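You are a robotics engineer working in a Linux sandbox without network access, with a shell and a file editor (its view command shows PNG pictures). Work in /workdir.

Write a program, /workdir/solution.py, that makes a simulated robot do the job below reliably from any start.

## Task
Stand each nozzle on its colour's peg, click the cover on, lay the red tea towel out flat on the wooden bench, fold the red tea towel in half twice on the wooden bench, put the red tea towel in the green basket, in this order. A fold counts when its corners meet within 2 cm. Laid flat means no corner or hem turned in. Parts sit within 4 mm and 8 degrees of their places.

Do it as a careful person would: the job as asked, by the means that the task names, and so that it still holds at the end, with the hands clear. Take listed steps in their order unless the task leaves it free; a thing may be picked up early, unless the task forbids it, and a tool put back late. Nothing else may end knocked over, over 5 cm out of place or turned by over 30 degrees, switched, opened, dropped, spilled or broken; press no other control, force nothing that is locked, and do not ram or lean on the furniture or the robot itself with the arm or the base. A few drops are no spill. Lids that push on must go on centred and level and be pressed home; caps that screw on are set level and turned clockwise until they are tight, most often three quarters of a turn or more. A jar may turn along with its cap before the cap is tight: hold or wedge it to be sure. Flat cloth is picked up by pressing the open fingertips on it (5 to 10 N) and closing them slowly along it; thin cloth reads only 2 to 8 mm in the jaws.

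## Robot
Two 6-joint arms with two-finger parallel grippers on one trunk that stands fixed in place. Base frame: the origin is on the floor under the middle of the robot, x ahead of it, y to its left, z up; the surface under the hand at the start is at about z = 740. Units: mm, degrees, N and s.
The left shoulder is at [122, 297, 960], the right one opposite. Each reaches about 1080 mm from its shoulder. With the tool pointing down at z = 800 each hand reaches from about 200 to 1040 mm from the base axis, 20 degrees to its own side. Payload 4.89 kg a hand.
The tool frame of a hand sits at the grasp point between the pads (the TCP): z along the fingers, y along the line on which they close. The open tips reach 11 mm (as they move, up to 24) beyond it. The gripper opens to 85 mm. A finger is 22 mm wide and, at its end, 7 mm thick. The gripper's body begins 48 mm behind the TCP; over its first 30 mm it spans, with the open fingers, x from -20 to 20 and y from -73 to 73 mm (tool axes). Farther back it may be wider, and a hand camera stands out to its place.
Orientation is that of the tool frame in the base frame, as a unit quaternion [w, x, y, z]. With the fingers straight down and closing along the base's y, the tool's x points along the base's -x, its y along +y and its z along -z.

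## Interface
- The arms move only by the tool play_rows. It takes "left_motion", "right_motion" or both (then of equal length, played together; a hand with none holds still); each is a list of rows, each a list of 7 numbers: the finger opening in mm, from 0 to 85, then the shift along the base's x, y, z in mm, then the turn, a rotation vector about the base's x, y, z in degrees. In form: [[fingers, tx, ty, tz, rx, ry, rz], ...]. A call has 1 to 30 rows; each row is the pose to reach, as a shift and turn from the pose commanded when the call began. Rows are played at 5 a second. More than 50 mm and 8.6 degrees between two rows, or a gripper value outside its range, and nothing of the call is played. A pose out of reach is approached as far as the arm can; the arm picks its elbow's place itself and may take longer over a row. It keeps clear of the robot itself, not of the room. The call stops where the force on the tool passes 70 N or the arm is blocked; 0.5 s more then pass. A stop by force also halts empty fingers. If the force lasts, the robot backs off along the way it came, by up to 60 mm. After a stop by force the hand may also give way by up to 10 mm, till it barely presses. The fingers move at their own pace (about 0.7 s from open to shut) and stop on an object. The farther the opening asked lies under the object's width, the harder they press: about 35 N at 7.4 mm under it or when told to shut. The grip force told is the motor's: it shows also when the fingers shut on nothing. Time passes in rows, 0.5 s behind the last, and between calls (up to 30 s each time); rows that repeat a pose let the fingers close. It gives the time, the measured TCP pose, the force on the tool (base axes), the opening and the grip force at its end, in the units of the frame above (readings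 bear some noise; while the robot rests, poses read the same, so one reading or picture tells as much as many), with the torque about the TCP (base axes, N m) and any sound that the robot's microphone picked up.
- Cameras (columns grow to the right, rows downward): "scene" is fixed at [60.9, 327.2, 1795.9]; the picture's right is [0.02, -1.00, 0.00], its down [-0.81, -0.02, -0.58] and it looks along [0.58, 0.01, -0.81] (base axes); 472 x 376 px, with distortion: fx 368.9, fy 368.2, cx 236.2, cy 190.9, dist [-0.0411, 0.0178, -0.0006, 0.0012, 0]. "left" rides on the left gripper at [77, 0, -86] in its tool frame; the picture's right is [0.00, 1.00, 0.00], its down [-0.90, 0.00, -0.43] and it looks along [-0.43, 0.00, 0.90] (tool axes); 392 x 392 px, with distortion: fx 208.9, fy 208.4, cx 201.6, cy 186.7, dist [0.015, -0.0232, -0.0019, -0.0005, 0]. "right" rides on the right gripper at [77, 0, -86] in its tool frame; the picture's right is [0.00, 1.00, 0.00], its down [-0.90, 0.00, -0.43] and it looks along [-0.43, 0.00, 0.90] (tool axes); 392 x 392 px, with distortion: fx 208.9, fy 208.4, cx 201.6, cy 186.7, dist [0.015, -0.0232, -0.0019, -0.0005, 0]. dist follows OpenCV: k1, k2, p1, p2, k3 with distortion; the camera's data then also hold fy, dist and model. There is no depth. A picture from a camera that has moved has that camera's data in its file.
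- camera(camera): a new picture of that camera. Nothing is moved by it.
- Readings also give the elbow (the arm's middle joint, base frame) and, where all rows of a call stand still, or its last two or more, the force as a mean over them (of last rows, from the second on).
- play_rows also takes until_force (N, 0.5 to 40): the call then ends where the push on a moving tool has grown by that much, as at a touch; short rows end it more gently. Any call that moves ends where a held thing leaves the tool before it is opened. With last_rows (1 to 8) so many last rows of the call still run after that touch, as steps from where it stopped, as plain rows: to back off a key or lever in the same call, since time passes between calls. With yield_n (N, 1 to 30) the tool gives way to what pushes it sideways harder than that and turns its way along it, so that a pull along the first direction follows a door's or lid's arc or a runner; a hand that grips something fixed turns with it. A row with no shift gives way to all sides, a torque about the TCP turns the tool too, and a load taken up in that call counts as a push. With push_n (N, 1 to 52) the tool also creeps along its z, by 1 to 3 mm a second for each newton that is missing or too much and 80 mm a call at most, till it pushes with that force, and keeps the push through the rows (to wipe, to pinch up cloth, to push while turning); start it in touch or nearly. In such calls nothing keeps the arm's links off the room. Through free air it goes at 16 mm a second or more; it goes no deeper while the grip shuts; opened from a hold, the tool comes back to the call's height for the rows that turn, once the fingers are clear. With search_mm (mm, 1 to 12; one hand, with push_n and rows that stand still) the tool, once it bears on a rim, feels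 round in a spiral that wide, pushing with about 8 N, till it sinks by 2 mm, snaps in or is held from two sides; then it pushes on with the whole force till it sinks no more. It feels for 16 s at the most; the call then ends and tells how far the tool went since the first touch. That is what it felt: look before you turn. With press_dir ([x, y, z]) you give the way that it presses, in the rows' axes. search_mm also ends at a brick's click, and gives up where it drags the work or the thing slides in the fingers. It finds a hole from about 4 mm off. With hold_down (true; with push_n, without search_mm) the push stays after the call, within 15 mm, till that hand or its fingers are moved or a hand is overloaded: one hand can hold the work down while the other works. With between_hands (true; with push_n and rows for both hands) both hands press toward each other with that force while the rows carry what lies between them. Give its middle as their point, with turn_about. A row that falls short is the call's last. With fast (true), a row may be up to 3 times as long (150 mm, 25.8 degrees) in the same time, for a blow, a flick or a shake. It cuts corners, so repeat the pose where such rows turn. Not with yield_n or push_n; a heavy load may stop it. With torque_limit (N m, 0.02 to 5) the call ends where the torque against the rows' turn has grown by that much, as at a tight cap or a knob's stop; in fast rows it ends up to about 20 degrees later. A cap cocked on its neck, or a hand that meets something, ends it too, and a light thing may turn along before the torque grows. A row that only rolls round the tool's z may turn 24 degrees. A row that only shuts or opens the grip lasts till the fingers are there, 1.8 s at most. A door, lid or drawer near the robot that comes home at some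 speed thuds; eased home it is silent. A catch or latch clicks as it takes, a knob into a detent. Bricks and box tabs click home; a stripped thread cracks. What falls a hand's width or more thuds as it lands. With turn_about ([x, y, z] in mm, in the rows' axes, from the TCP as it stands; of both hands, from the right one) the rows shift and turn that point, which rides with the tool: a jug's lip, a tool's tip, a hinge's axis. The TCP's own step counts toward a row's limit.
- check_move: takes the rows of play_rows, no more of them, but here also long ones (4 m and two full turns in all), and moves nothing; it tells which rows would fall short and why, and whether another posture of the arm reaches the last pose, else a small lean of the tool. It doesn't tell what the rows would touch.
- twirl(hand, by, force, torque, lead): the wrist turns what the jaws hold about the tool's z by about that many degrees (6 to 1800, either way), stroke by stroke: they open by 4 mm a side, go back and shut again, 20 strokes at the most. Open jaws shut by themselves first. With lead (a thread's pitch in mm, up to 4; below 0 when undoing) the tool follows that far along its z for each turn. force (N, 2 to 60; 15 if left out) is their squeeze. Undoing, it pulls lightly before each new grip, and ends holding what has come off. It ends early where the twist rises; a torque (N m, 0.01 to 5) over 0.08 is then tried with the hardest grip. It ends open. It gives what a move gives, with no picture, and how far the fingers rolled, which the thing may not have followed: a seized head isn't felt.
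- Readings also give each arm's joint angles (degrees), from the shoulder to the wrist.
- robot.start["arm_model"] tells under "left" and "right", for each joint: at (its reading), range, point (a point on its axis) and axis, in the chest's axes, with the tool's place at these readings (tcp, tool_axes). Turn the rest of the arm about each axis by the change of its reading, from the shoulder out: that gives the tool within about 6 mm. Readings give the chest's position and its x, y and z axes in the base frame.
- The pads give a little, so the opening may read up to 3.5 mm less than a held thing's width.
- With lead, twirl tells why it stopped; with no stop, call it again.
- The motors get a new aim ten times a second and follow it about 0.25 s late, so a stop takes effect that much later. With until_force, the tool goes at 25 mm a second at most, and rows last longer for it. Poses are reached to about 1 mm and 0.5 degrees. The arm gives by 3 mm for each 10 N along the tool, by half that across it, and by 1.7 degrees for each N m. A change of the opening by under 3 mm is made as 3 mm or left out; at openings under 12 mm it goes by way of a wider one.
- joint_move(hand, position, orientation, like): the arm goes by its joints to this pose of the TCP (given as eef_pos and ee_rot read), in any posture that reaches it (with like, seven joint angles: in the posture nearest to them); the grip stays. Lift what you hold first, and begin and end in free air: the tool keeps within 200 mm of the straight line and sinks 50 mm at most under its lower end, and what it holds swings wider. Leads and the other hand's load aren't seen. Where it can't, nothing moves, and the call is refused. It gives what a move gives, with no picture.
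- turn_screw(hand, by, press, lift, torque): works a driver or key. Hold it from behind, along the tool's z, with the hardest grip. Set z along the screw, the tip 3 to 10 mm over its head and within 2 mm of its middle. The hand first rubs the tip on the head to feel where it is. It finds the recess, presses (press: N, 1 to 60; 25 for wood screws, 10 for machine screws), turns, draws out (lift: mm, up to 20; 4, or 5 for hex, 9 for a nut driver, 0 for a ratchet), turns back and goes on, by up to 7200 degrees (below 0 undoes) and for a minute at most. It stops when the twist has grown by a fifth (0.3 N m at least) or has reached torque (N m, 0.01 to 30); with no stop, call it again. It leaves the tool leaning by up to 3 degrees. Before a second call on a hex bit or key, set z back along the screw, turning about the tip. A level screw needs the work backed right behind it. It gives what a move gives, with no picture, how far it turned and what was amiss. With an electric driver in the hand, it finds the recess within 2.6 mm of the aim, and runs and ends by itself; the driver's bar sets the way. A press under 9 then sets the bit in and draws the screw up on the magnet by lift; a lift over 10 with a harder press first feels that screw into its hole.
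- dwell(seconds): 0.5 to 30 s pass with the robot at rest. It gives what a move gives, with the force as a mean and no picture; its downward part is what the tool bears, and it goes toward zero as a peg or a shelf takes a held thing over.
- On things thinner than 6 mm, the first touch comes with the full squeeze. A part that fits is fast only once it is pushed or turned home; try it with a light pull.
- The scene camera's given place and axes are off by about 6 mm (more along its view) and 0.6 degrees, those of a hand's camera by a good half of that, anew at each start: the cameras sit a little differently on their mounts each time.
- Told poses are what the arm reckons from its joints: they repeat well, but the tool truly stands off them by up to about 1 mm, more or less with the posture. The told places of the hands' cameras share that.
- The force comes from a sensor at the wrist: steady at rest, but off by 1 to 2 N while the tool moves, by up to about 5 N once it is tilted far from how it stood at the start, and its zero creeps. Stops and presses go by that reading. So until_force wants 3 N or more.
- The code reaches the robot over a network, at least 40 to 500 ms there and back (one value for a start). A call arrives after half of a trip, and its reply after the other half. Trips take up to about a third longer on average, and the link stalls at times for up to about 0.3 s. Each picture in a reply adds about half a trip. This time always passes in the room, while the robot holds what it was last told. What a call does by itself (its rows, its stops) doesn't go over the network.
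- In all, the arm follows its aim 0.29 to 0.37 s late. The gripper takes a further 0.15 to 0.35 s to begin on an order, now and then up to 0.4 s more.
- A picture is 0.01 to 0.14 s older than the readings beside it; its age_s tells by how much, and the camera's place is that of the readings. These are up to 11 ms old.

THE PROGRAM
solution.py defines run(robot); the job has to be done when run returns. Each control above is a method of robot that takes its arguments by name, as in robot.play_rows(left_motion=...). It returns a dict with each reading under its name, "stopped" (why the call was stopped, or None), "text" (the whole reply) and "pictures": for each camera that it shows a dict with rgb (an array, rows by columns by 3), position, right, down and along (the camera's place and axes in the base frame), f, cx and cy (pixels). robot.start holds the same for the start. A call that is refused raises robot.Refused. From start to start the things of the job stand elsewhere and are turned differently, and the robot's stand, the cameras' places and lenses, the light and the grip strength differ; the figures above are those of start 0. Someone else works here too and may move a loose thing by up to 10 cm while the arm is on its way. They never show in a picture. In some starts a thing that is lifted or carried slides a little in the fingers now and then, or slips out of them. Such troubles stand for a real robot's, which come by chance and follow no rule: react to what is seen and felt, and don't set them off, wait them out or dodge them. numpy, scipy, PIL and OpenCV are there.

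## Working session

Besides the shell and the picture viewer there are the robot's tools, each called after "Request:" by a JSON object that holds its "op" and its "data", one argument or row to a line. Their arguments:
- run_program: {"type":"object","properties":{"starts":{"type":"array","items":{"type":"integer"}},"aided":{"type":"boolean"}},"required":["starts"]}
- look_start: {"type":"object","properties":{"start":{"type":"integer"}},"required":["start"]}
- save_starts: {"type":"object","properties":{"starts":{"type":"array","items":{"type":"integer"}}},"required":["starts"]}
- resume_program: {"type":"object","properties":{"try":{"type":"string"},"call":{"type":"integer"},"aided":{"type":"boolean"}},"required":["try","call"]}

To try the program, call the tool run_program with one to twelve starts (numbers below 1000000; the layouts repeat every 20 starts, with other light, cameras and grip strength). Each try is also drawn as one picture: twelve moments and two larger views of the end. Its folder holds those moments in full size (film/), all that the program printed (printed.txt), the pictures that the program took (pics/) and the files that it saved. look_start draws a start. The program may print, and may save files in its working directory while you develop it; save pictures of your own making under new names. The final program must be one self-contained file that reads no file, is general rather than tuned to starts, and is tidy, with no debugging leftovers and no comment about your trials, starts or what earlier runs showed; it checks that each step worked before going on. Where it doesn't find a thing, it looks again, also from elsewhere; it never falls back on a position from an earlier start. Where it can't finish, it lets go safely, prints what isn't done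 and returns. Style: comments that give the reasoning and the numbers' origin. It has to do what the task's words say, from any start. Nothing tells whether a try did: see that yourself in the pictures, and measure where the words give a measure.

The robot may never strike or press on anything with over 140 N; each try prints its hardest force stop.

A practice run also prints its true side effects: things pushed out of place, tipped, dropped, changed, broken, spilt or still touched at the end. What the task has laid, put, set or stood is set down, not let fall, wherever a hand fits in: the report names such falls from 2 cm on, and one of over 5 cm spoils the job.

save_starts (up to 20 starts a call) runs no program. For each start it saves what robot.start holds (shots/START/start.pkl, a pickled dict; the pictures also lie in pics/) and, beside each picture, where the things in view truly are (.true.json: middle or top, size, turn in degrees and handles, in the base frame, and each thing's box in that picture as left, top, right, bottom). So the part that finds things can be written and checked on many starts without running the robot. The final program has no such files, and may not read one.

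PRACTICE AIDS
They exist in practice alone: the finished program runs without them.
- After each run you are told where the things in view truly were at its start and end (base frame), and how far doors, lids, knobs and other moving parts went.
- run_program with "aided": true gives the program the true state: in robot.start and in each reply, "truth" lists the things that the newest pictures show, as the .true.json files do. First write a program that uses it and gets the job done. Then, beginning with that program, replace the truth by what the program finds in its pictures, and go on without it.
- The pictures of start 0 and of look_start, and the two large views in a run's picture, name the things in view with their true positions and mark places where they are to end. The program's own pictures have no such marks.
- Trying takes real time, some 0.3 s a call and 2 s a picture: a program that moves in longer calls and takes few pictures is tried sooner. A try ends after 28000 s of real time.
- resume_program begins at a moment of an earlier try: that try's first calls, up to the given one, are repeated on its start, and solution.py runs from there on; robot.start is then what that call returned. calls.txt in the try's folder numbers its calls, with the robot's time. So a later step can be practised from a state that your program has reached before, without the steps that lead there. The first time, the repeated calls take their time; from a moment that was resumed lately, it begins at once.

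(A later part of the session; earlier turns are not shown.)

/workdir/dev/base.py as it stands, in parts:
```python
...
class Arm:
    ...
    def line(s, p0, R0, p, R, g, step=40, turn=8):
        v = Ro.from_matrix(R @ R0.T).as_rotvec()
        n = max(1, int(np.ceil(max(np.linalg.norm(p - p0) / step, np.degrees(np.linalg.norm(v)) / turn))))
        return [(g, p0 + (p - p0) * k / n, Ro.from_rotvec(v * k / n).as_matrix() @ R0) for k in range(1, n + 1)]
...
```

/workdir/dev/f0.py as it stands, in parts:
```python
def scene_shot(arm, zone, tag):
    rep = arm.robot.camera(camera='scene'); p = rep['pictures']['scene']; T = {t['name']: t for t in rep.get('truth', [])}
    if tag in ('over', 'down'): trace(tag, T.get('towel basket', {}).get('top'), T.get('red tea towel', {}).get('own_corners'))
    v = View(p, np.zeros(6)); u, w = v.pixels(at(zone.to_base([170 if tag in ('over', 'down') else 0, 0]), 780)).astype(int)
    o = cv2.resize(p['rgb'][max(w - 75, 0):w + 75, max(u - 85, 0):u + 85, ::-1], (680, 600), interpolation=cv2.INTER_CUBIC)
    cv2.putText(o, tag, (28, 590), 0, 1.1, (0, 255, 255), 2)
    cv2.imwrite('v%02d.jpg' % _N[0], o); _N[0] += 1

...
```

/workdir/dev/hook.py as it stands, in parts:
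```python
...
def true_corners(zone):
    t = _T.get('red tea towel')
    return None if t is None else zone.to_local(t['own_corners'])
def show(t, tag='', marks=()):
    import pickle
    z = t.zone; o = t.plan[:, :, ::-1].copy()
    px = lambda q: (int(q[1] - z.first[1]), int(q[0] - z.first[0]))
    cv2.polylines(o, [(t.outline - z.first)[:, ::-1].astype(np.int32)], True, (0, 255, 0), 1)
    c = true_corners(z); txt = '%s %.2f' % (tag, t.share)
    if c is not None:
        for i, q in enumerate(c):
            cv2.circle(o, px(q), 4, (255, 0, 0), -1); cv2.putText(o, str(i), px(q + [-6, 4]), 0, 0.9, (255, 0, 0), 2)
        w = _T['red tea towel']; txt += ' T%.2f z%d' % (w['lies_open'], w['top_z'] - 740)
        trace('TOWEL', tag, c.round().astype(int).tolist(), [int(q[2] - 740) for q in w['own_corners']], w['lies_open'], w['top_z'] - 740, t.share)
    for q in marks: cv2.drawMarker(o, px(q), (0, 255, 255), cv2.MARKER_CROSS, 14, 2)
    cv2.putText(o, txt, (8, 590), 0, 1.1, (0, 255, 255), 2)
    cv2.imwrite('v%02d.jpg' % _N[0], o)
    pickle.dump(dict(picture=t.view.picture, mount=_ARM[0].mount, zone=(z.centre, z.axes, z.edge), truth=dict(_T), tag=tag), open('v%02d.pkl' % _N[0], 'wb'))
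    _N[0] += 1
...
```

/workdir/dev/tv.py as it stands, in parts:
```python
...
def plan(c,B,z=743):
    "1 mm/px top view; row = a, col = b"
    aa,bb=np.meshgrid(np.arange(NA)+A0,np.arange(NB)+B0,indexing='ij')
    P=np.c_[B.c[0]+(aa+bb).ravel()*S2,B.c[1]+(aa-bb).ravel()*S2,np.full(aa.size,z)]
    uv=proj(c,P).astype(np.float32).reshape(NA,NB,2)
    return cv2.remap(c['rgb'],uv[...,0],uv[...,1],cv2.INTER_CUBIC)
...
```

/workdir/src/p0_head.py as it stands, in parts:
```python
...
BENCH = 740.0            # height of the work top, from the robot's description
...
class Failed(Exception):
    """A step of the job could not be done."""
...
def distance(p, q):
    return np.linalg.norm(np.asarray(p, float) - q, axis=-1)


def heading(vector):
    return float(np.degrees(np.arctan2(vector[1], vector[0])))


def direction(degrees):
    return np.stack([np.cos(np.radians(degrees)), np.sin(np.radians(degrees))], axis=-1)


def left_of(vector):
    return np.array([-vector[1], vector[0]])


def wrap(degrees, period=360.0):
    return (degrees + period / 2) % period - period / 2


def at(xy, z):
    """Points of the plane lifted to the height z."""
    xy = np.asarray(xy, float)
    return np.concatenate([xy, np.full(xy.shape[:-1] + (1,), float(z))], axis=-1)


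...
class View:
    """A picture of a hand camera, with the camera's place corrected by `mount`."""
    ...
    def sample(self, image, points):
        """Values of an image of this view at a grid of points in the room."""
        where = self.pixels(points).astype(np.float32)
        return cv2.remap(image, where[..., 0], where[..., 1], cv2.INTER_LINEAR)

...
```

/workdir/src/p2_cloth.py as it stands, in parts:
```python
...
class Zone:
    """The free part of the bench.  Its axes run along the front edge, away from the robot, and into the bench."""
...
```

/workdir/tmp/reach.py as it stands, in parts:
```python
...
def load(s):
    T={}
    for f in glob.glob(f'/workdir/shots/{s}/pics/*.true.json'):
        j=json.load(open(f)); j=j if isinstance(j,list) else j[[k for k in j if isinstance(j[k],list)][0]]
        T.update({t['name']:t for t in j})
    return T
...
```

View /workdir/tmp/a.png

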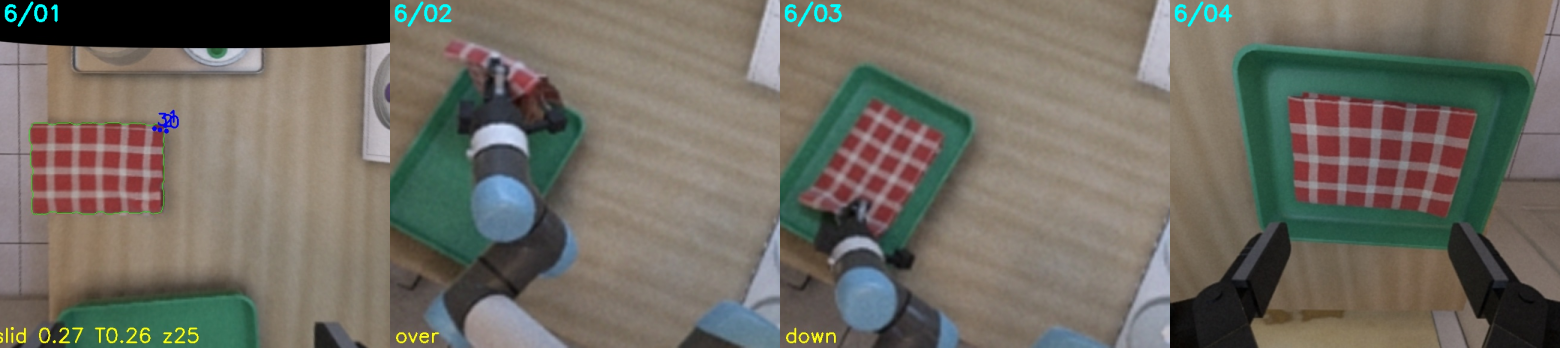

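```bash
cd /workdir; cat src/p1_case.py; cat dev/r1.py
```

```text
# ------------------------------------------------------------------------------------------- nozzles and cover

# Sizes of the parts, measured in close pictures.  Profiles are (height, radius) from the foot up.
TRAY = BENCH + 4.0
CASE_FLOOR = TRAY + 16.0
CASE_RADIUS = 65.0
RING = 38.8                                             # the six pegs stand on a ring of this radius
PEG = [(0, 16.0), (0.1, 10.0), (26, 3.0)]               # on its coloured disc
NOZZLE = [(0, 15.5), (8, 15.5), (10, 14.0), (44, 6.0)]
COVER_HEIGHT = 81.0                                     # with the knob
KNOB_RADIUS, KNOB_HEIGHT = 12.0, 16.0

# Hue range and least saturation of each paint; wood and the steel tray stay under a saturation of 0.45.
PAINTS = {"red": (-20, 9, 0.42), "orange": (10, 32, 0.55), "yellow": (37, 70, 0.45),
          "green": (95, 175, 0.28), "blue": (200, 242, 0.35), "purple": (250, 330, 0.28)}


def paint_blobs(view, colour):
    """Masks of the separate patches of one paint."""
    low, high, saturation = PAINTS[colour]
    hsv = view.hsv()
    mask = ((hsv[..., 0] - low) % 360 < high - low) & (hsv[..., 1] > saturation) & (hsv[..., 2] > 0.1)
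    labels, count = ndimage.label(ndimage.binary_opening(mask))
    sizes = np.bincount(labels.ravel())
    blobs = []
    for label in range(1, count + 1):
        if 30 < sizes[label] < 9000:
            # The parts are nearly convex, and the hull takes in a nozzle's dark mouth.
            hull = cv2.convexHull(cv2.findNonZero((labels == label).astype(np.uint8)))
            blob = cv2.fillConvexPoly(np.zeros(mask.shape, np.uint8), hull, 1) > 0
            if sizes[label] > 0.6 * blob.sum():
                blobs.append(blob)
    return blobs


def middle_of(mask):
    moments = cv2.moments(mask.astype(np.float32))
    return np.array([moments["m10"], moments["m01"]]) / max(moments["m00"], 1e-9)


def silhouette(view, foot, profile, axis=UP):
    """How a turned solid with its foot at this point looks in the view."""
    across = unit(np.cross(axis, [0.6, 0.8, 0.001]))
    ring = direction(np.arange(0, 360, 12)) @ np.array([across, np.cross(axis, across)])
    rims = [view.pixels(foot + height * np.asarray(axis) + radius * ring) for height, radius in profile]
    fine = np.zeros([3 * size for size in view.rgb.shape[:2]], np.uint8)
    for pair in zip(rims, rims[1:]):
        hull = cv2.convexHull(np.round((np.vstack(pair) * 3 + 1) * 16).astype(np.int32))
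        cv2.fillConvexPoly(fine, hull, 255, shift=4)
    return cv2.resize(fine, view.rgb.shape[1::-1], interpolation=cv2.INTER_AREA).astype(np.float32) / 255


def overlap(model, mask):
    return float(np.minimum(model, mask).sum() / max(np.maximum(model, mask).sum(), 1))


def fit_upright(view, blob, z, profile):
    """Where an upright solid on the plane z stands if the blob is its picture, and how well the shapes agree."""
    seen = view.on_plane(middle_of(blob), z + 10)
    xy = seen.copy()
    for _ in range(3):
        model = silhouette(view, at(xy, z), profile)
        if model.sum() < 10:
            return xy, 0.0
        xy = xy + seen - view.on_plane(middle_of(model), z + 10)
    return xy, overlap(silhouette(view, at(xy, z), profile), blob)


def disc_centre(view, xy):
    """Centre a guess on the rim of a peg's disc, where the colour changes fastest toward the white floor."""
    rgb = view.rgb.astype(np.float32) + 4
    tint = rgb / rgb.sum(axis=2, keepdims=True)
    spokes, radii = direction(np.arange(0, 360, 10)), np.arange(12.0, 20.1, 0.5)
    for _ in range(4):
        samples = view.sample(tint, at(xy + radii[None, :, None] * spokes[:, None], CASE_FLOOR))
        change = (np.diff(samples, axis=1) ** 2).sum(axis=2) + 1e-12
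        rim = change @ (radii[1:] - 0.25) / change.sum(axis=1)
        xy = xy + 2 * (rim - rim.mean()) @ spokes / len(spokes)
    return xy


class Case:
    """The case as one view shows it: its `centre` and each colour's `peg`."""

    def __init__(self, view, blobs):
        self.view = view
        self.seen = {colour: fit_upright(view, blob, CASE_FLOOR, PEG)[0] for colour, blob in blobs.items()}
        self.from_above = distance(view.position[:2], np.mean(list(self.seen.values()), axis=0)) < 25
        if self.from_above:
            self.seen = {colour: disc_centre(view, xy) for colour, xy in self.seen.items()}
        self.centre = np.mean(list(self.seen.values()), axis=0)
        # The pegs make a regular hexagon, which averages out the error of each.
        angles = {colour: heading(xy - self.centre) for colour, xy in self.seen.items()}
        phase = heading(direction(6 * np.array(list(angles.values()))).sum(axis=0)) / 6
        self.peg = {colour: self.centre + RING * direction(angle - wrap(angle - phase, 60))
                    for colour, angle in angles.items()}
        self.error = max(distance(self.peg[colour], self.seen[colour]) for colour in self.peg)

    def mouth(self, colour):
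        """Brightness at the place of a seated nozzle's tip, over that of the paint round it."""
        value = self.view.hsv()[..., 2]
        tip = np.array([circle(self.peg[colour], CASE_FLOOR + NOZZLE[-1][0], radius) for radius in (0.5, 1.5, 2.5)])
        paint = circle(self.peg[colour], CASE_FLOOR + 10, 12.5)[None]
        return float(np.percentile(self.view.sample(value, tip), 20) / np.median(self.view.sample(value, paint)))

    def empty(self):
        """Colours with no nozzle seated: a nozzle shows its dark mouth, where a bare peg is as bright as its disc."""
        return [colour for colour in PAINTS if self.mouth(colour) > 0.65]


def case_in(view):
    """Six patches of different paints on a ring of the right size, or None."""
    blobs = {colour: sorted(paint_blobs(view, colour), key=np.sum, reverse=True) for colour in PAINTS}
    if not all(blobs.values()):
        return None
    spots = {colour: np.array([view.on_plane(middle_of(blob), CASE_FLOOR + 8) for blob in found])
             for colour, found in blobs.items()}
    best = None
    for four in itertools.product(*(spots[colour] for colour in ("yellow", "green", "blue", "purple"))):
        rough = np.mean(four, axis=0)
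        if distance(four, rough).max() > 1.5 * RING:
            continue
        # Of each paint take the largest patch there; the pale rim of the orange disc can pass for red.
        chosen = {colour: blobs[colour][np.argmax(distance(spots[colour], rough) < 1.7 * RING)] for colour in PAINTS}
        case = Case(view, chosen)
        # The leaflet's drawing of the case stands high over the bench, so its ring comes out too wide.
        if case.error < (best.error if best else 6):
            best = case
    return best


SURVEY = BENCH + 340.0     # the fingers pass over the leaflet, the tallest thing on the bench (265 mm)
CLEAR = BENCH + 120.0      # the fingers pass over the cover on its case (90 mm)


def search_places(arm):
    """Places all over the arm's reach; a picture from the survey height covers some 600 mm."""
    return [arm.axis + reach * direction(angle)
            for reach, angle in [(450, -22), (450, 15), (650, -15), (480, -45), (650, 15), (450, 50)]]


def measure_case(arm, near, yaw=None, z=CLEAR + 25):
    """The case from straight above, if it is about there."""
    yaw = arm.outward(near) if yaw is None else yaw
    for _ in range(3):
        # The picture ends 16 degrees behind the vertical, so stand back a little to keep every tip in it.
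        case = case_in(arm.look_down_on(near - 6 * direction(yaw), z, yaw))
        if case is None or case.from_above:
            return case
        near = case.centre
    return None


def find_case(arm, near=None, yaw=None):
    """Measure the case where it last was, or else search for it from high up."""
    case = None if near is None else measure_case(arm, near, yaw)
    for place in search_places(arm):
        if case:
            break
        rough = case_in(arm.look_down_on(place, SURVEY, height=SURVEY))
        case = rough and measure_case(arm, rough.centre)
    if case is None:
        raise Failed("the nozzle case was not found")
    return case


def calibrate(arm, case):
    """Find how the camera sits on its mount (some 3 mm off its told place) from four views of the pegs.

    Turning the hand round the case tells the camera's shift, and a second height tells its tilt.
    """
    middle = arm.outward(case.centre)
    cases = [case] + [measure_case(arm, case.centre, middle + turn, z)
                      for z, turn in [(CLEAR + 10, 95), (CLEAR + 130, 30), (CLEAR + 10, -75)]]
    cases = [other for other in cases if other and distance(other.centre, case.centre) < 15]
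    colours = list(PAINTS)
    pixels = [other.view.pixels(at([other.seen[colour] for colour in colours], CASE_FLOOR)) for other in cases]

    def misfit(values):
        mount, pegs = values[:6], at(values[6:].reshape(6, 2), CASE_FLOOR)
        errors = [(View(other.view.picture, mount).pixels(pegs) - seen).ravel() / 0.4
                  for other, seen in zip(cases, pixels)]
        return np.concatenate(errors + [mount / [3, 3, 3, 0.4, 0.4, 0.4]])

    guess = np.concatenate([arm.mount] + [case.peg[colour] for colour in colours])
    fit = least_squares(misfit, guess, loss="soft_l1")
    arm.mount = fit.x[:6]
    trace("calibration", arm.mount, len(cases), np.sqrt(np.mean(fit.fun ** 2)) * 0.4, fit.x[6:].reshape(6, 2).mean(0),
          distance(fit.x[6:].reshape(6, 2), fit.x[6:].reshape(6, 2).mean(0)))


def loose_nozzles(view, colour, case, least):
    """Places outside the case where the view may show the nozzle of this colour standing."""
    blobs, places = paint_blobs(view, colour), []
    for blob in blobs:
        xy, agreement = fit_upright(view, blob, TRAY, NOZZLE)
        if agreement > least and CASE_RADIUS + 8 < distance(xy, case.centre) < 450:
            # A red check of the towel has others round it; a nozzle stands alone.
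            around = silhouette(view, at(xy, TRAY + 10), [(0, 42), (1, 42)]) > 0.5
            if sum((other & around).any() for other in blobs) == 1:
                places.append(xy)
    return places


def agreed(sightings):
    """A place that two views give alike.  What is drawn on the leaflet stands higher and shifts between views."""
    for first, second in itertools.combinations(sightings, 2):
        for p, q in itertools.product(first, second):
            if distance(p, q) < 5:
                return (p + q) / 2
    return None


def find_cover(views, case, near=None):
    """The clear cover shows by its edges only: search for the centre round which its circles fit all views."""
    rims = [(TRAY, CASE_RADIUS, 1.0), (TRAY + COVER_HEIGHT, KNOB_RADIUS, 0.6),
            (TRAY + COVER_HEIGHT - KNOB_HEIGHT, KNOB_RADIUS, 0.4)]
    middle, half = (case.centre, 380) if near is None else (near, 120)
    steps = np.arange(-half, half + 1.0)
    grid = middle + np.stack(np.meshgrid(steps, steps), axis=-1)
    score = np.zeros(grid.shape[:2], np.float32)
    for view in views:
        grey = np.log(cv2.cvtColor(view.rgb, cv2.COLOR_RGB2GRAY).astype(np.float32) + 8)
        for z, radius, weight in rims:
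            plan = cv2.GaussianBlur(view.sample(grey, at(grid, z)), (0, 0), 1.5)
            dx, dy = cv2.Sobel(plan, -1, 1, 0) / 8, cv2.Sobel(plan, -1, 0, 1) / 8
            # Edge directions with doubled angles, so that light-to-dark and dark-to-light count alike; faint
            # edges count nearly as much as strong ones.
            strength = dx * dx + dy * dy + 0.006 ** 2
            span = np.arange(-radius - 4, radius + 5)
            x, y = np.meshgrid(span, span)
            band = np.exp(-0.5 * (np.hypot(x, y) - radius) ** 2)
            band *= weight / band.sum() / np.maximum(x * x + y * y, 1)
            score += cv2.filter2D((dx * dx - dy * dy) / strength, -1, band * (x * x - y * y))
            score += cv2.filter2D(2 * dx * dy / strength, -1, band * 2 * x * y)
    score[distance(grid, case.centre) < 2 * CASE_RADIUS - 8] = 0
    peak = np.unravel_index(np.argmax(score), score.shape)
    return grid[peak], float(score[peak] / len(views))


def grasp_yaw(arm, xy, obstacles):
    """The heading that keeps the open fingers and their links farthest from (centre, radius) obstacles."""
    def room(yaw):
        hand = xy + np.outer([-55, -30, 30, 55], direction(yaw + 90))
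        return min([distance(hand, centre).min() - radius for centre, radius in obstacles] + [45])
    middle = arm.outward(xy)
    return max(middle + np.arange(-90, 90, 5), key=lambda yaw: room(yaw) - 0.02 * abs(yaw - middle))


def survey_tray(arm, case, colours):
    """Places of the loose nozzles and of the cover.  Views are added round the case until all are seen twice."""
    back = unit(arm.axis - case.centre)
    views, sightings = [], {colour: [] for colour in colours}
    # The camera looks ahead, so it stands on the robot's side of what it is to see.
    for nearer, side in [(190, 60), (190, -60), (90, 0), (270, 0), (140, 150), (140, -170), (0, -70), (0, 70)]:
        place = case.centre + nearer * back + side * left_of(back)
        place = arm.axis + unit(place - arm.axis) * max(distance(place, arm.axis), 300)
        views.append(arm.look_down_on(place, SURVEY - 30, gap=85, height=SURVEY - 30))
        for colour in colours:
            sightings[colour].append(loose_nozzles(views[-1], colour, case, 0.52))
        places = {colour: agreed(sightings[colour]) for colour in colours}
        places = {colour: xy for colour, xy in places.items() if xy is not None}
        cover, score = find_cover(views[-2:], case)
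        trace("survey", list(places), cover, score)
        if len(views) > 1 and len(places) == len(colours) and score > 0.9:
            break
    return places, cover


def pick_nozzle(arm, colour, xy, yaw, case):
    """Take the nozzle by its foot, the only part of it that is not a cone.  Returns whether it is held."""
    gap = 42.0
    for turn in (0, 90, 45):
        axes = downward(arm.easy_yaw(xy, yaw + turn))
        arm.travel(at(xy, TRAY + 100), axes, CLEAR, gap)
        # It may have been moved while the arm was on its way.
        seen = [place for place in loose_nozzles(arm.look(), colour, case, 0.68) if distance(place, xy) < 10]
        if not seen:
            return False
        trace(colour, "nozzle", seen[0], distance(seen[0], xy))
        xy = seen[0]
        # The foot is only 8 mm high, so feel for the surface.  An early touch is the tray's rim or a neighbour.
        touch = at(xy, TRAY + tip_reach(gap))
        arm.move((touch + 55 * UP, axes), (touch + 11 * UP, axes), step=20)
        arm.move((touch - 8 * UP, axes), step=3, rest=0, until_force=4)
        trace("touch", arm.position - touch)
        if arm.position[2] < touch[2] + 2:
            arm.move((at(xy, arm.position[2] + 2.5), axes), rest=0)
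            if 26 < arm.grip(20) < 33:
                return True
            arm.grip(gap)
    return False


def place_nozzle(arm, colour, case):
    """Lower the held nozzle over its peg.  Returns the case as last seen."""
    def yaw():
        # The nozzles leave 8 mm between neighbours, so one finger goes inside the ring and one outside.
        return arm.easy_yaw(case.centre, heading(case.peg[colour] - case.centre) + 90)

    case = find_case(arm, case.centre, yaw())
    trace("case", case.centre, case.error, np.array([case.mouth(c) * 10 for c in PAINTS]), arm.gap)
    if arm.gap < 26:
        return case
    axes = downward(yaw())
    seat = at(case.peg[colour], CASE_FLOOR + 1 + tip_reach(31))
    arm.travel(seat + 45 * UP, axes, CLEAR - 20)
    arm.move((seat + 14 * UP, axes), step=15)
    arm.move((seat - 4 * UP, axes), step=3, rest=0, until_force=4)
    trace("set", arm.position - seat, arm.gap)
    arm.grip(41)
    arm.move((arm.position + 55 * UP, None), step=20, rest=0)
    return case


def stand_nozzles(arm):
    """Returns the filled case and where the cover was seen."""
    case = find_case(arm)
    calibrate(arm, case)
    case = find_case(arm, case.centre)
    for _ in range(4):
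        places, cover = survey_tray(arm, case, case.empty())
        for colour in list(places):
            xy = places.pop(colour)
            obstacles = [(other, 16) for other in places.values()] + [(cover, CASE_RADIUS), (case.centre, 45)]
            if pick_nozzle(arm, colour, xy, grasp_yaw(arm, xy, obstacles), case):
                case = place_nozzle(arm, colour, case)
        case = find_case(arm, case.centre)
        trace("case", case.centre, case.error, np.array([case.mouth(c) * 10 for c in PAINTS]))
        if not case.empty():
            return case, cover
    raise Failed("no nozzle stands on these pegs: " + ", ".join(case.empty()))


def click_cover(arm, case, cover):
    for _ in range(2):
        cover, score = find_cover([arm.look_down_on(cover, CLEAR + 40, gap=60)], case, cover)
        trace("cover", cover, score)
    yaw = arm.outward(cover)
    knob = at(cover, TRAY + COVER_HEIGHT - KNOB_HEIGHT + 2 + tip_reach(24))
    # Each grip centres the cover along the line on which the fingers close, so two at right angles centre it fully.
    arm.travel(knob, downward(yaw + 45), CLEAR + 10, gap=45)
    trace("knob", arm.grip(15), arm.force)
    arm.grip(45)
    arm.move((knob, downward(yaw - 45)))
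    trace("knob", arm.grip(0), arm.force)
    arm.move((knob + 75 * UP, None), step=15)
    trace("lifted", arm.gap, arm.force)
    arm.look()
    over = at(case.centre, knob[2])
    arm.move((over + 75 * UP, None), step=25)
    arm.look()
    arm.move((over + 26 * UP, None), step=12)
    stopped = arm.move((over, None), step=3, until_force=5)
    trace("touch", stopped, arm.position - over, arm.force, arm.gap, arm.reply.get("sound"))
    for push in (15, 30, 40):
        stopped = arm.play([(0, arm.commanded, arm.axes)] * 6, push_n=push)
        trace("push", push, stopped, arm.position - over, arm.force, arm.gap, {k: v for k, v in arm.reply.items() if not k.startswith(('left', 'right', 'text', 'chest', 'truth'))})
    arm.grip(45)
    arm.move((arm.position + 60 * UP, None))
    arm.look_down_on(case.centre + [-120, 0], CLEAR)


def park(arm):
    """Draw the idle hand up and back along its own arm, out of the other one's way."""
    goal = arm.axis + 400 * unit(arm.position[:2] - arm.axis)
    arm.travel(at(goal, SURVEY + 30), arm.axes, SURVEY + 30)
def run(robot):
    arm = Arm(robot, "left"); _ARM.append(arm)
    park(Arm(robot, "right"))
    case, cover = stand_nozzles(arm)
    click_cover(arm, case, cover)
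```

```bash
cd /workdir; cat > dev/lib.py <<'E'
import pickle,glob,sys,os
_src=''.join(open('/workdir/src/'+f).read() for f in sorted(os.listdir('/workdir/src')) if f.endswith('.py'))
exec(_src)
np.set_printoptions(precision=2, suppress=True, linewidth=200)
def trace(*a): pass
def loadv(f):
    d=pickle.load(open(f,'rb')); return View(d['picture'],d['mount']),d
def tile(ims,n,name='/workdir/tmp/a.png'):
    h,w=ims[0].shape[:2]; M=np.zeros((h*((len(ims)+n-1)//n),w*n,3),np.uint8)
    for k,i in enumerate(ims): M[k//n*h:k//n*h+h,k%n*w:k%n*w+w]=i if i.ndim==3 else i[...,None]
    cv2.imwrite(name,M)
E
cat > tmp/c.py <<'E'
exec(open('/workdir/dev/lib.py').read())
ims=[]
for f in ['014_start6/v14','014_start14/v05','014_start17/v11','025_start6/v01']:
    v,d=loadv(f'/workdir/runs/{f}.pkl'); z=Zone(d['zone'][0],*d['zone'][1],d['zone'][2])
    p=cv2.GaussianBlur(v.sample(v.rgb,at(z.grid,742)).astype(np.float32),(0,0),1.0)+6
    U=np.log(p[...,0]/p[...,1]);V=np.log(p[...,1]/p[...,2])
    w=(slice(490,510),slice(200,500)); t=(slice(200,400),slice(20,80))
    print(f,'wood',np.percentile(U[w],[2,50,98]),np.percentile(V[w],[2,50,98]),'tile',np.median(U[t]),np.median(V[t]))
    c=(slice(230,330),slice(200,450)); uu,vv=U[c].ravel(),V[c].ravel()
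    for lo,hi in((0,5),(25,40),(70,95)):
        m=(uu>=np.percentile(uu,lo))&(uu<=np.percentile(uu,hi)); print('   cloth',np.median(uu[m]).round(2),np.percentile(vv[m],[5,50,95]))
    ims+=[cv2.resize(np.clip(x,0,255).astype(np.uint8),None,fx=.55,fy=.55,interpolation=cv2.INTER_AREA) for x in ((V+0.2)*330,U*250)]
tile(ims[::2]+ims[1::2],4)
E
python3 tmp/c.py
```

```text
014_start6/v14 wood [-0.23  0.08  0.14] [0.09 0.14 0.29] tile 0.0728492 -0.036953345
   cloth 0.04 [-0.04 -0.03  0.  ]
   cloth 0.23 [-0.05 -0.03  0.01]
   cloth 0.83 [-0.08 -0.05 -0.01]
014_start14/v05 wood [-0.6   0.16  0.24] [0.15 0.27 0.35] tile 0.14919227 0.028996365
   cloth 0.14 [0.02 0.04 0.08]
   cloth 0.32 [0.02 0.05 0.09]
   cloth 0.87 [0.01 0.04 0.1 ]
014_start17/v11 wood [0.06 0.1  0.15] [0.13 0.18 0.25] tile 0.09934719 0.035758365
   cloth 0.06 [-0.    0.01  0.04]
   cloth 0.24 [-0.01  0.02  0.05]
   cloth 0.84 [-0.03 -0.01  0.04]
025_start6/v01 wood [-0.25  0.08  0.14] [0.09 0.14 0.28] tile 0.07741701 -0.035459213
   cloth 0.03 [-0.05 -0.03 -0.01]
   cloth 0.22 [-0.05 -0.03  0.  ]
   cloth 0.84 [-0.08 -0.05 -0.01]
```

View /workdir/tmp/a.png

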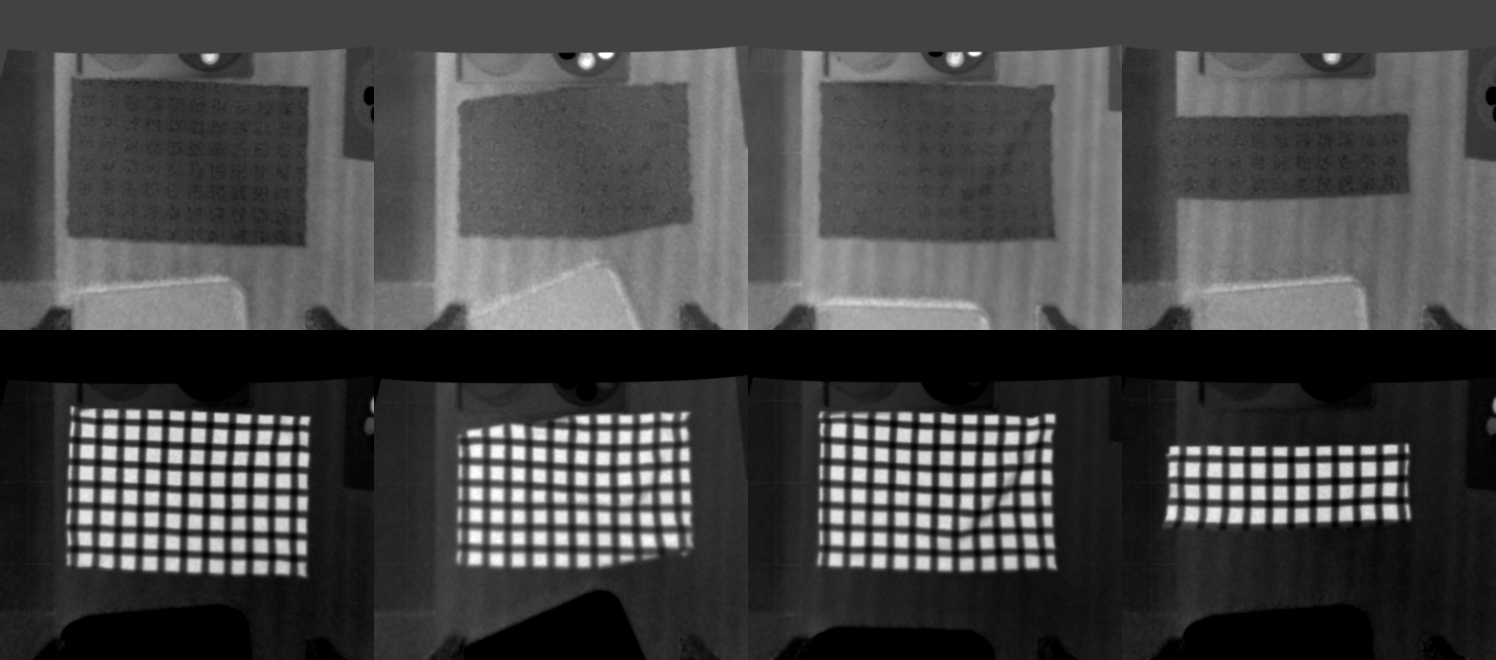

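```bash
cd /workdir; mkdir -p old; cp src/p2_cloth.py old/p2_v1.py; cp dev/hook.py old/hook_v1.py; rm src/p2_cloth.py; cat > src/p2_see.py <<'E'


# ------------------------------------------------------------------------------------ seeing bench and towel

# Sizes measured in pictures: the flat towel, and the rim of the basket with its height.
WIDTH, LENGTH = 291.0, 432.0
BASKET_SIZE, BASKET_HEIGHT = np.array([222.0, 292.0]), 38.0
CLOTH = BENCH + 2.0


def disc(radius):
    return cv2.getStructuringElement(cv2.MORPH_ELLIPSE, (2 * radius + 1, 2 * radius + 1))


def opened(mask, radius):
    return cv2.morphologyEx(mask.astype(np.uint8), cv2.MORPH_OPEN, disc(radius)) > 0


def closed(mask, radius):
    return cv2.morphologyEx(mask.astype(np.uint8), cv2.MORPH_CLOSE, disc(radius)) > 0


def largest_patch(mask):
    labels, count = ndimage.label(mask)
    return ndimage.binary_fill_holes(labels == 1 + np.argmax(np.bincount(labels.ravel())[1:])) if count else mask


class Zone:
    """Axes on the bench.  The first runs along the front edge, away from the robot; the second leads inward."""

    FIRST, SHAPE = np.array([-330, -120]), (900, 720)      # the part that plans show, at 1 mm a pixel

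    def __init__(self, origin, inward):
        self.origin, self.inward, self.along = np.asarray(origin, float), inward, inward + 90
        self.axes = direction(np.array([self.along, self.inward]))
        self.grid = self.to_base(self.FIRST + np.moveaxis(np.indices(self.SHAPE), 0, -1))

    def to_base(self, local):
        return self.origin + np.asarray(local, float) @ self.axes

    def to_local(self, xy):
        return (np.asarray(xy, float)[..., :2] - self.origin) @ self.axes.T

    def points(self, mask):
        return np.argwhere(mask) + self.FIRST.astype(float)


class Plan:
    """A view redrawn from above and sorted by colour ratios, which shade does not change.

    log(red / green) is 0.8 on the towel's checks, 0.1 on wood and under -0.4 on the basket, and the pink stripes
    lie 0.15 over the wood.  log(green / blue) is alike all over the towel, and 0.15 higher on wood.
    """

    def __init__(self, view, zone, z=CLOTH):
        self.view, self.zone = view, zone
        self.rgb = view.sample(view.rgb, at(zone.grid, z))
        light = np.log(cv2.GaussianBlur(self.rgb.astype(np.float32), (0, 0), 1.3) + 6)
        red, yellow = light[..., 0] - light[..., 1], light[..., 1] - light[..., 2]
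        self.seen = ndimage.binary_erosion(self.rgb.any(axis=2), iterations=4)
        checks = largest_patch(closed(opened((red > 0.5) & (np.abs(yellow) < 0.3), 1), 10))
        self.yellow = yellow - (np.median(yellow[checks]) if checks.any() else 0)
        self.wood = self.seen & (self.yellow > 0.09) & (np.abs(red) < 0.4)
        self.green = largest_patch(opened((red < -0.25) & (self.yellow > 0), 3))
        pink = (red > np.median(red[self.wood]) + 0.07) & (self.yellow < 0.09) if self.wood.any() else checks
        self.cloth = largest_patch(opened(closed(checks | opened(pink & ndimage.binary_dilation(checks, disc(13)), 2), 9), 2))


def box_round(points):
    """Centre, lengthwise direction (leading inward), length and width of the least rectangle round points."""
    centre, (first, second), angle = cv2.minAreaRect(np.asarray(points, np.float32))
    lengthwise = direction(angle if first > second else angle + 90)
    return np.array(centre), lengthwise * (1 if lengthwise[1] > 0 else -1), max(first, second), min(first, second)


class Towel:
    """The towel's outline in the zone's axes."""

    def __init__(self, plan):
        self.plan, self.zone = plan, plan.zone
        self.share = plan.cloth.sum() / (WIDTH * LENGTH)
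        if self.share < 0.08:
            raise Failed("the towel was not found")
        self.depth = cv2.distanceTransform(plan.cloth.astype(np.uint8), cv2.DIST_L2, 5)
        self.outline = self.zone.points(plan.cloth & (self.depth < 1.5))
        self.centre, self.lengthwise, self.length, self.width = box_round(self.outline)
        self.crosswise = -left_of(self.lengthwise)

    def inside(self, local):
        """How far points lie inside the outline."""
        return ndimage.map_coordinates(self.depth, np.moveaxis(np.asarray(local) - self.zone.FIRST, -1, 0), order=0)

    def tip(self, way):
        return self.outline[np.argmax(self.outline @ way)]


def front_edge(plan, around):
    """A point on the bench's edge near `around` and the heading into the bench, both in the base frame.

    The edge is the line with wood just inside it and none for 120 mm outside, over the greatest length.
    """
    cells = plan.zone.grid[::4, ::4]
    near = plan.seen[::4, ::4] & (distance(cells, around) < 330)
    cells, wood = cells[near] - around, plan.wood[::4, ::4][near]
    best = (0.0, 0.0, 0.0)
    for inward in np.arange(0, 360, 1.5):
        rows = ((cells @ direction(inward) + 332) / 4).astype(int)
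        share = np.cumsum(np.bincount(rows, wood, 167)), np.cumsum(np.bincount(rows, minlength=167))
        index = np.arange(30, 83)
        inner, outer = [(share[0][high] - share[0][low]) / np.maximum(share[1][high] - share[1][low], 200)
                        for low, high in [(index, index + 6), (index - 30, index)]]
        best = max(best, ((inner - outer).max(), 4.0 * index[np.argmax(inner - outer)] - 328, inward))
    score, offset, inward = best
    if score < 0.45:
        raise Failed("the bench's edge was not found")
    # Refine it on the steepest rise of the wood's yellow, station by station.
    across, along = direction(inward), direction(inward + 90)
    stations, steps = np.arange(-220.0, 221, 5), np.arange(-12.0, 12.1, 0.5)
    places = around + (offset + steps)[None, :, None] * across + stations[:, None, None] * along
    pixels = np.moveaxis(plan.zone.to_local(places) - plan.zone.FIRST, -1, 0)
    profiles = ndimage.gaussian_filter(ndimage.map_coordinates(plan.yellow, pixels, order=1), (1, 3), order=(0, 1))
    found, strength = steps[profiles.argmax(axis=1)], profiles.max(axis=1)
    good = strength > 0.6 * np.percentile(strength, 70)
    shift, slope = least_squares(lambda line: line[0] + line[1] * stations[good] - found[good], [0, 0], loss="cauchy").x
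    trace("edge", score, good.sum(), shift, slope)
    return around + (offset + shift) * across, inward + np.degrees(np.arctan(-slope))


def tray_side(plan, before):
    """How far along the edge the tray reaches: the last sharp rise of the wood's yellow before this place."""
    first = plan.zone.FIRST
    band = np.s_[:int(before - first[0]), 60 - first[1]:330 - first[1]]
    usable = plan.seen[band] & ~ndimage.binary_dilation(plan.cloth, iterations=6)[band]
    share = (plan.wood[band] & usable).sum(axis=1) / np.maximum(usable.sum(axis=1), 1)
    taken = np.flatnonzero((share < 0.5) & (usable.sum(axis=1) > 40))
    return first[0] + (taken[-1] if len(taken) else 0)


class Basket:
    """The basket's rim in the zone's axes, from a view that looks at it along the front edge."""

    def __init__(self, view, zone):
        green = Plan(view, zone, BENCH + BASKET_HEIGHT).green
        if green.sum() < 0.7 * BASKET_SIZE.prod():
            raise Failed("the basket was not found")
        centre, self.lengthwise, length, width = box_round(zone.points(green))
        self.crosswise = -left_of(self.lengthwise)
        self.size = width, length
        # The outside of the near wall widens the green patch, so the far side is the one to go by.
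        self.centre = centre + self.crosswise * (width - BASKET_SIZE[0]) / 2
        # Its corners are rounded to 25 mm.
        self.near = self.centre[0] - 25 - (BASKET_SIZE / 2 - 25) @ np.abs([self.crosswise[0], self.lengthwise[0]])
E
cat > tmp/c.py <<'E'
exec(open('/workdir/dev/lib.py').read())
import time
ims=[]
def zz(d): return Zone(d['zone'][0]+d['zone'][2]*d['zone'][1][1],-45.)
for s in (3,4,6,7,8,9,10,12,14,15,17,18):
    v,d=loadv(f'/workdir/runs/014_start{s}/v00.pkl'); z=zz(d); t0=time.time(); p=Plan(v,z); t=Towel(p); t1=time.time()
    e,h=front_edge(p,z.to_base(t.centre)); t2=time.time(); bk=d['truth']['towel basket'] if 'towel basket' in d['truth'] else None
    o=[s,'edge',z.to_local(e),round(h,2),'tray',tray_side(p,t.centre[0])-38]
    try:
        b=Basket(v,z); o+=['basket',np.array(b.size),b.centre-z.to_local(bk['top']),round(wrap(heading(b.lengthwise@z.axes)-bk['yaw']-90,180),1)]
    except Exception as ex: o+=[repr(ex)]
    print(*o,'%.2f %.2f'%(t1-t0,t2-t1))
for f in ['014_start6/v14','014_start14/v05','014_start17/v11','025_start6/v01','014_start18/v12','023_start6/v01','025_start6/v03','014_start15/v12','014_start12/v09','014_start10/v12']:
    v,d=loadv(f'/workdir/runs/{f}.pkl'); z=zz(d); p=Plan(v,z); t=Towel(p); w=d['truth']['red tea towel']; c=z.to_local(w['own_corners'])
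    print(f,'%.3f'%t.share,w['lies_open'],'%.0f %.0f'%(t.length,t.width),[int(distance(t.outline,q).min()*(-1 if t.inside(q)>0 else 1)) for q in c])
    o=p.rgb[:,:,::-1].copy(); o[p.cloth&(t.depth<2)]=(0,255,0); ims.append(cv2.resize(o[130:560,60:640],None,fx=.65,fy=.65,interpolation=cv2.INTER_AREA))
tile(ims,5)
E
python3 tmp/c.py
```

```text
3 edge [-1.16 -2.89] 315.73 tray -38 basket [246.47 305.06] [ 3.54 -0.31] 0.6 0.36 0.04
4 edge [30.7  12.33] 310.03 tray -199 basket [247.54 306.35] [0.17 1.66] 0.6 0.32 0.03
6 edge [22.46 -5.54] 314.73 tray -41 basket [243.68 311.93] [9.13 0.76] -0.1 0.29 0.03
7 edge [18.94 -3.37] 315.13 tray -193 basket [245.4  304.05] [ 3.92 -2.07] 0.1 0.37 0.03
8 edge [ 8.12 -0.81] 315.3 tray -32 basket [244.41 308.65] [8.9  0.58] -0.6 0.32 0.03
9 edge [14.45 -2.42] 315.57 tray -10 basket [248.94 311.22] [19.89 -2.63] 0.1 0.32 0.03
10 edge [-4.66  5.65] 315.12 tray -19 basket [241.38 300.59] [-3.56 10.84] -0.7 0.34 0.03
12 edge [ 2.69 -4.98] 315.21 tray -17 basket [245.79 308.18] [10.24  0.61] -0.4 0.32 0.03
14 edge [18.44  7.43] 315.21 tray -27 basket [235.72 300.25] [5.98 9.48] 0.6 0.32 0.03
15 edge [-2.29 -2.6 ] 315.88 tray -17 basket [243.05 310.7 ] [ 7.19 -2.  ] 0.6 0.33 0.03
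17 edge [  8.83 -19.4 ] 320.45 tray -23 basket [244.04 308.15] [ 9.35 -4.69] 0.3 0.33 0.03
18 edge [17.5  -5.17] 315.14 tray -200 basket [244.83 311.11] [6.08 4.56] -0.7 0.32 0.03Traceback (most recent call last):
  File "/workdir/tmp/c.py", line 15, in <module>
    print(f,'%.3f'%t.share,w['lies_open'],'%.0f %.0f'%(t.length,t.width),[int(distance(t.outline,q).min()*(-1 if t.inside(q)>0 else 1)) for q in c])
                                                                                                                 ~~~~~~~~^^^
  File "<string>", line 665, in inside
    raise RuntimeError('input and output rank must be > 0')
RuntimeError: input and output rank must be > 0
```

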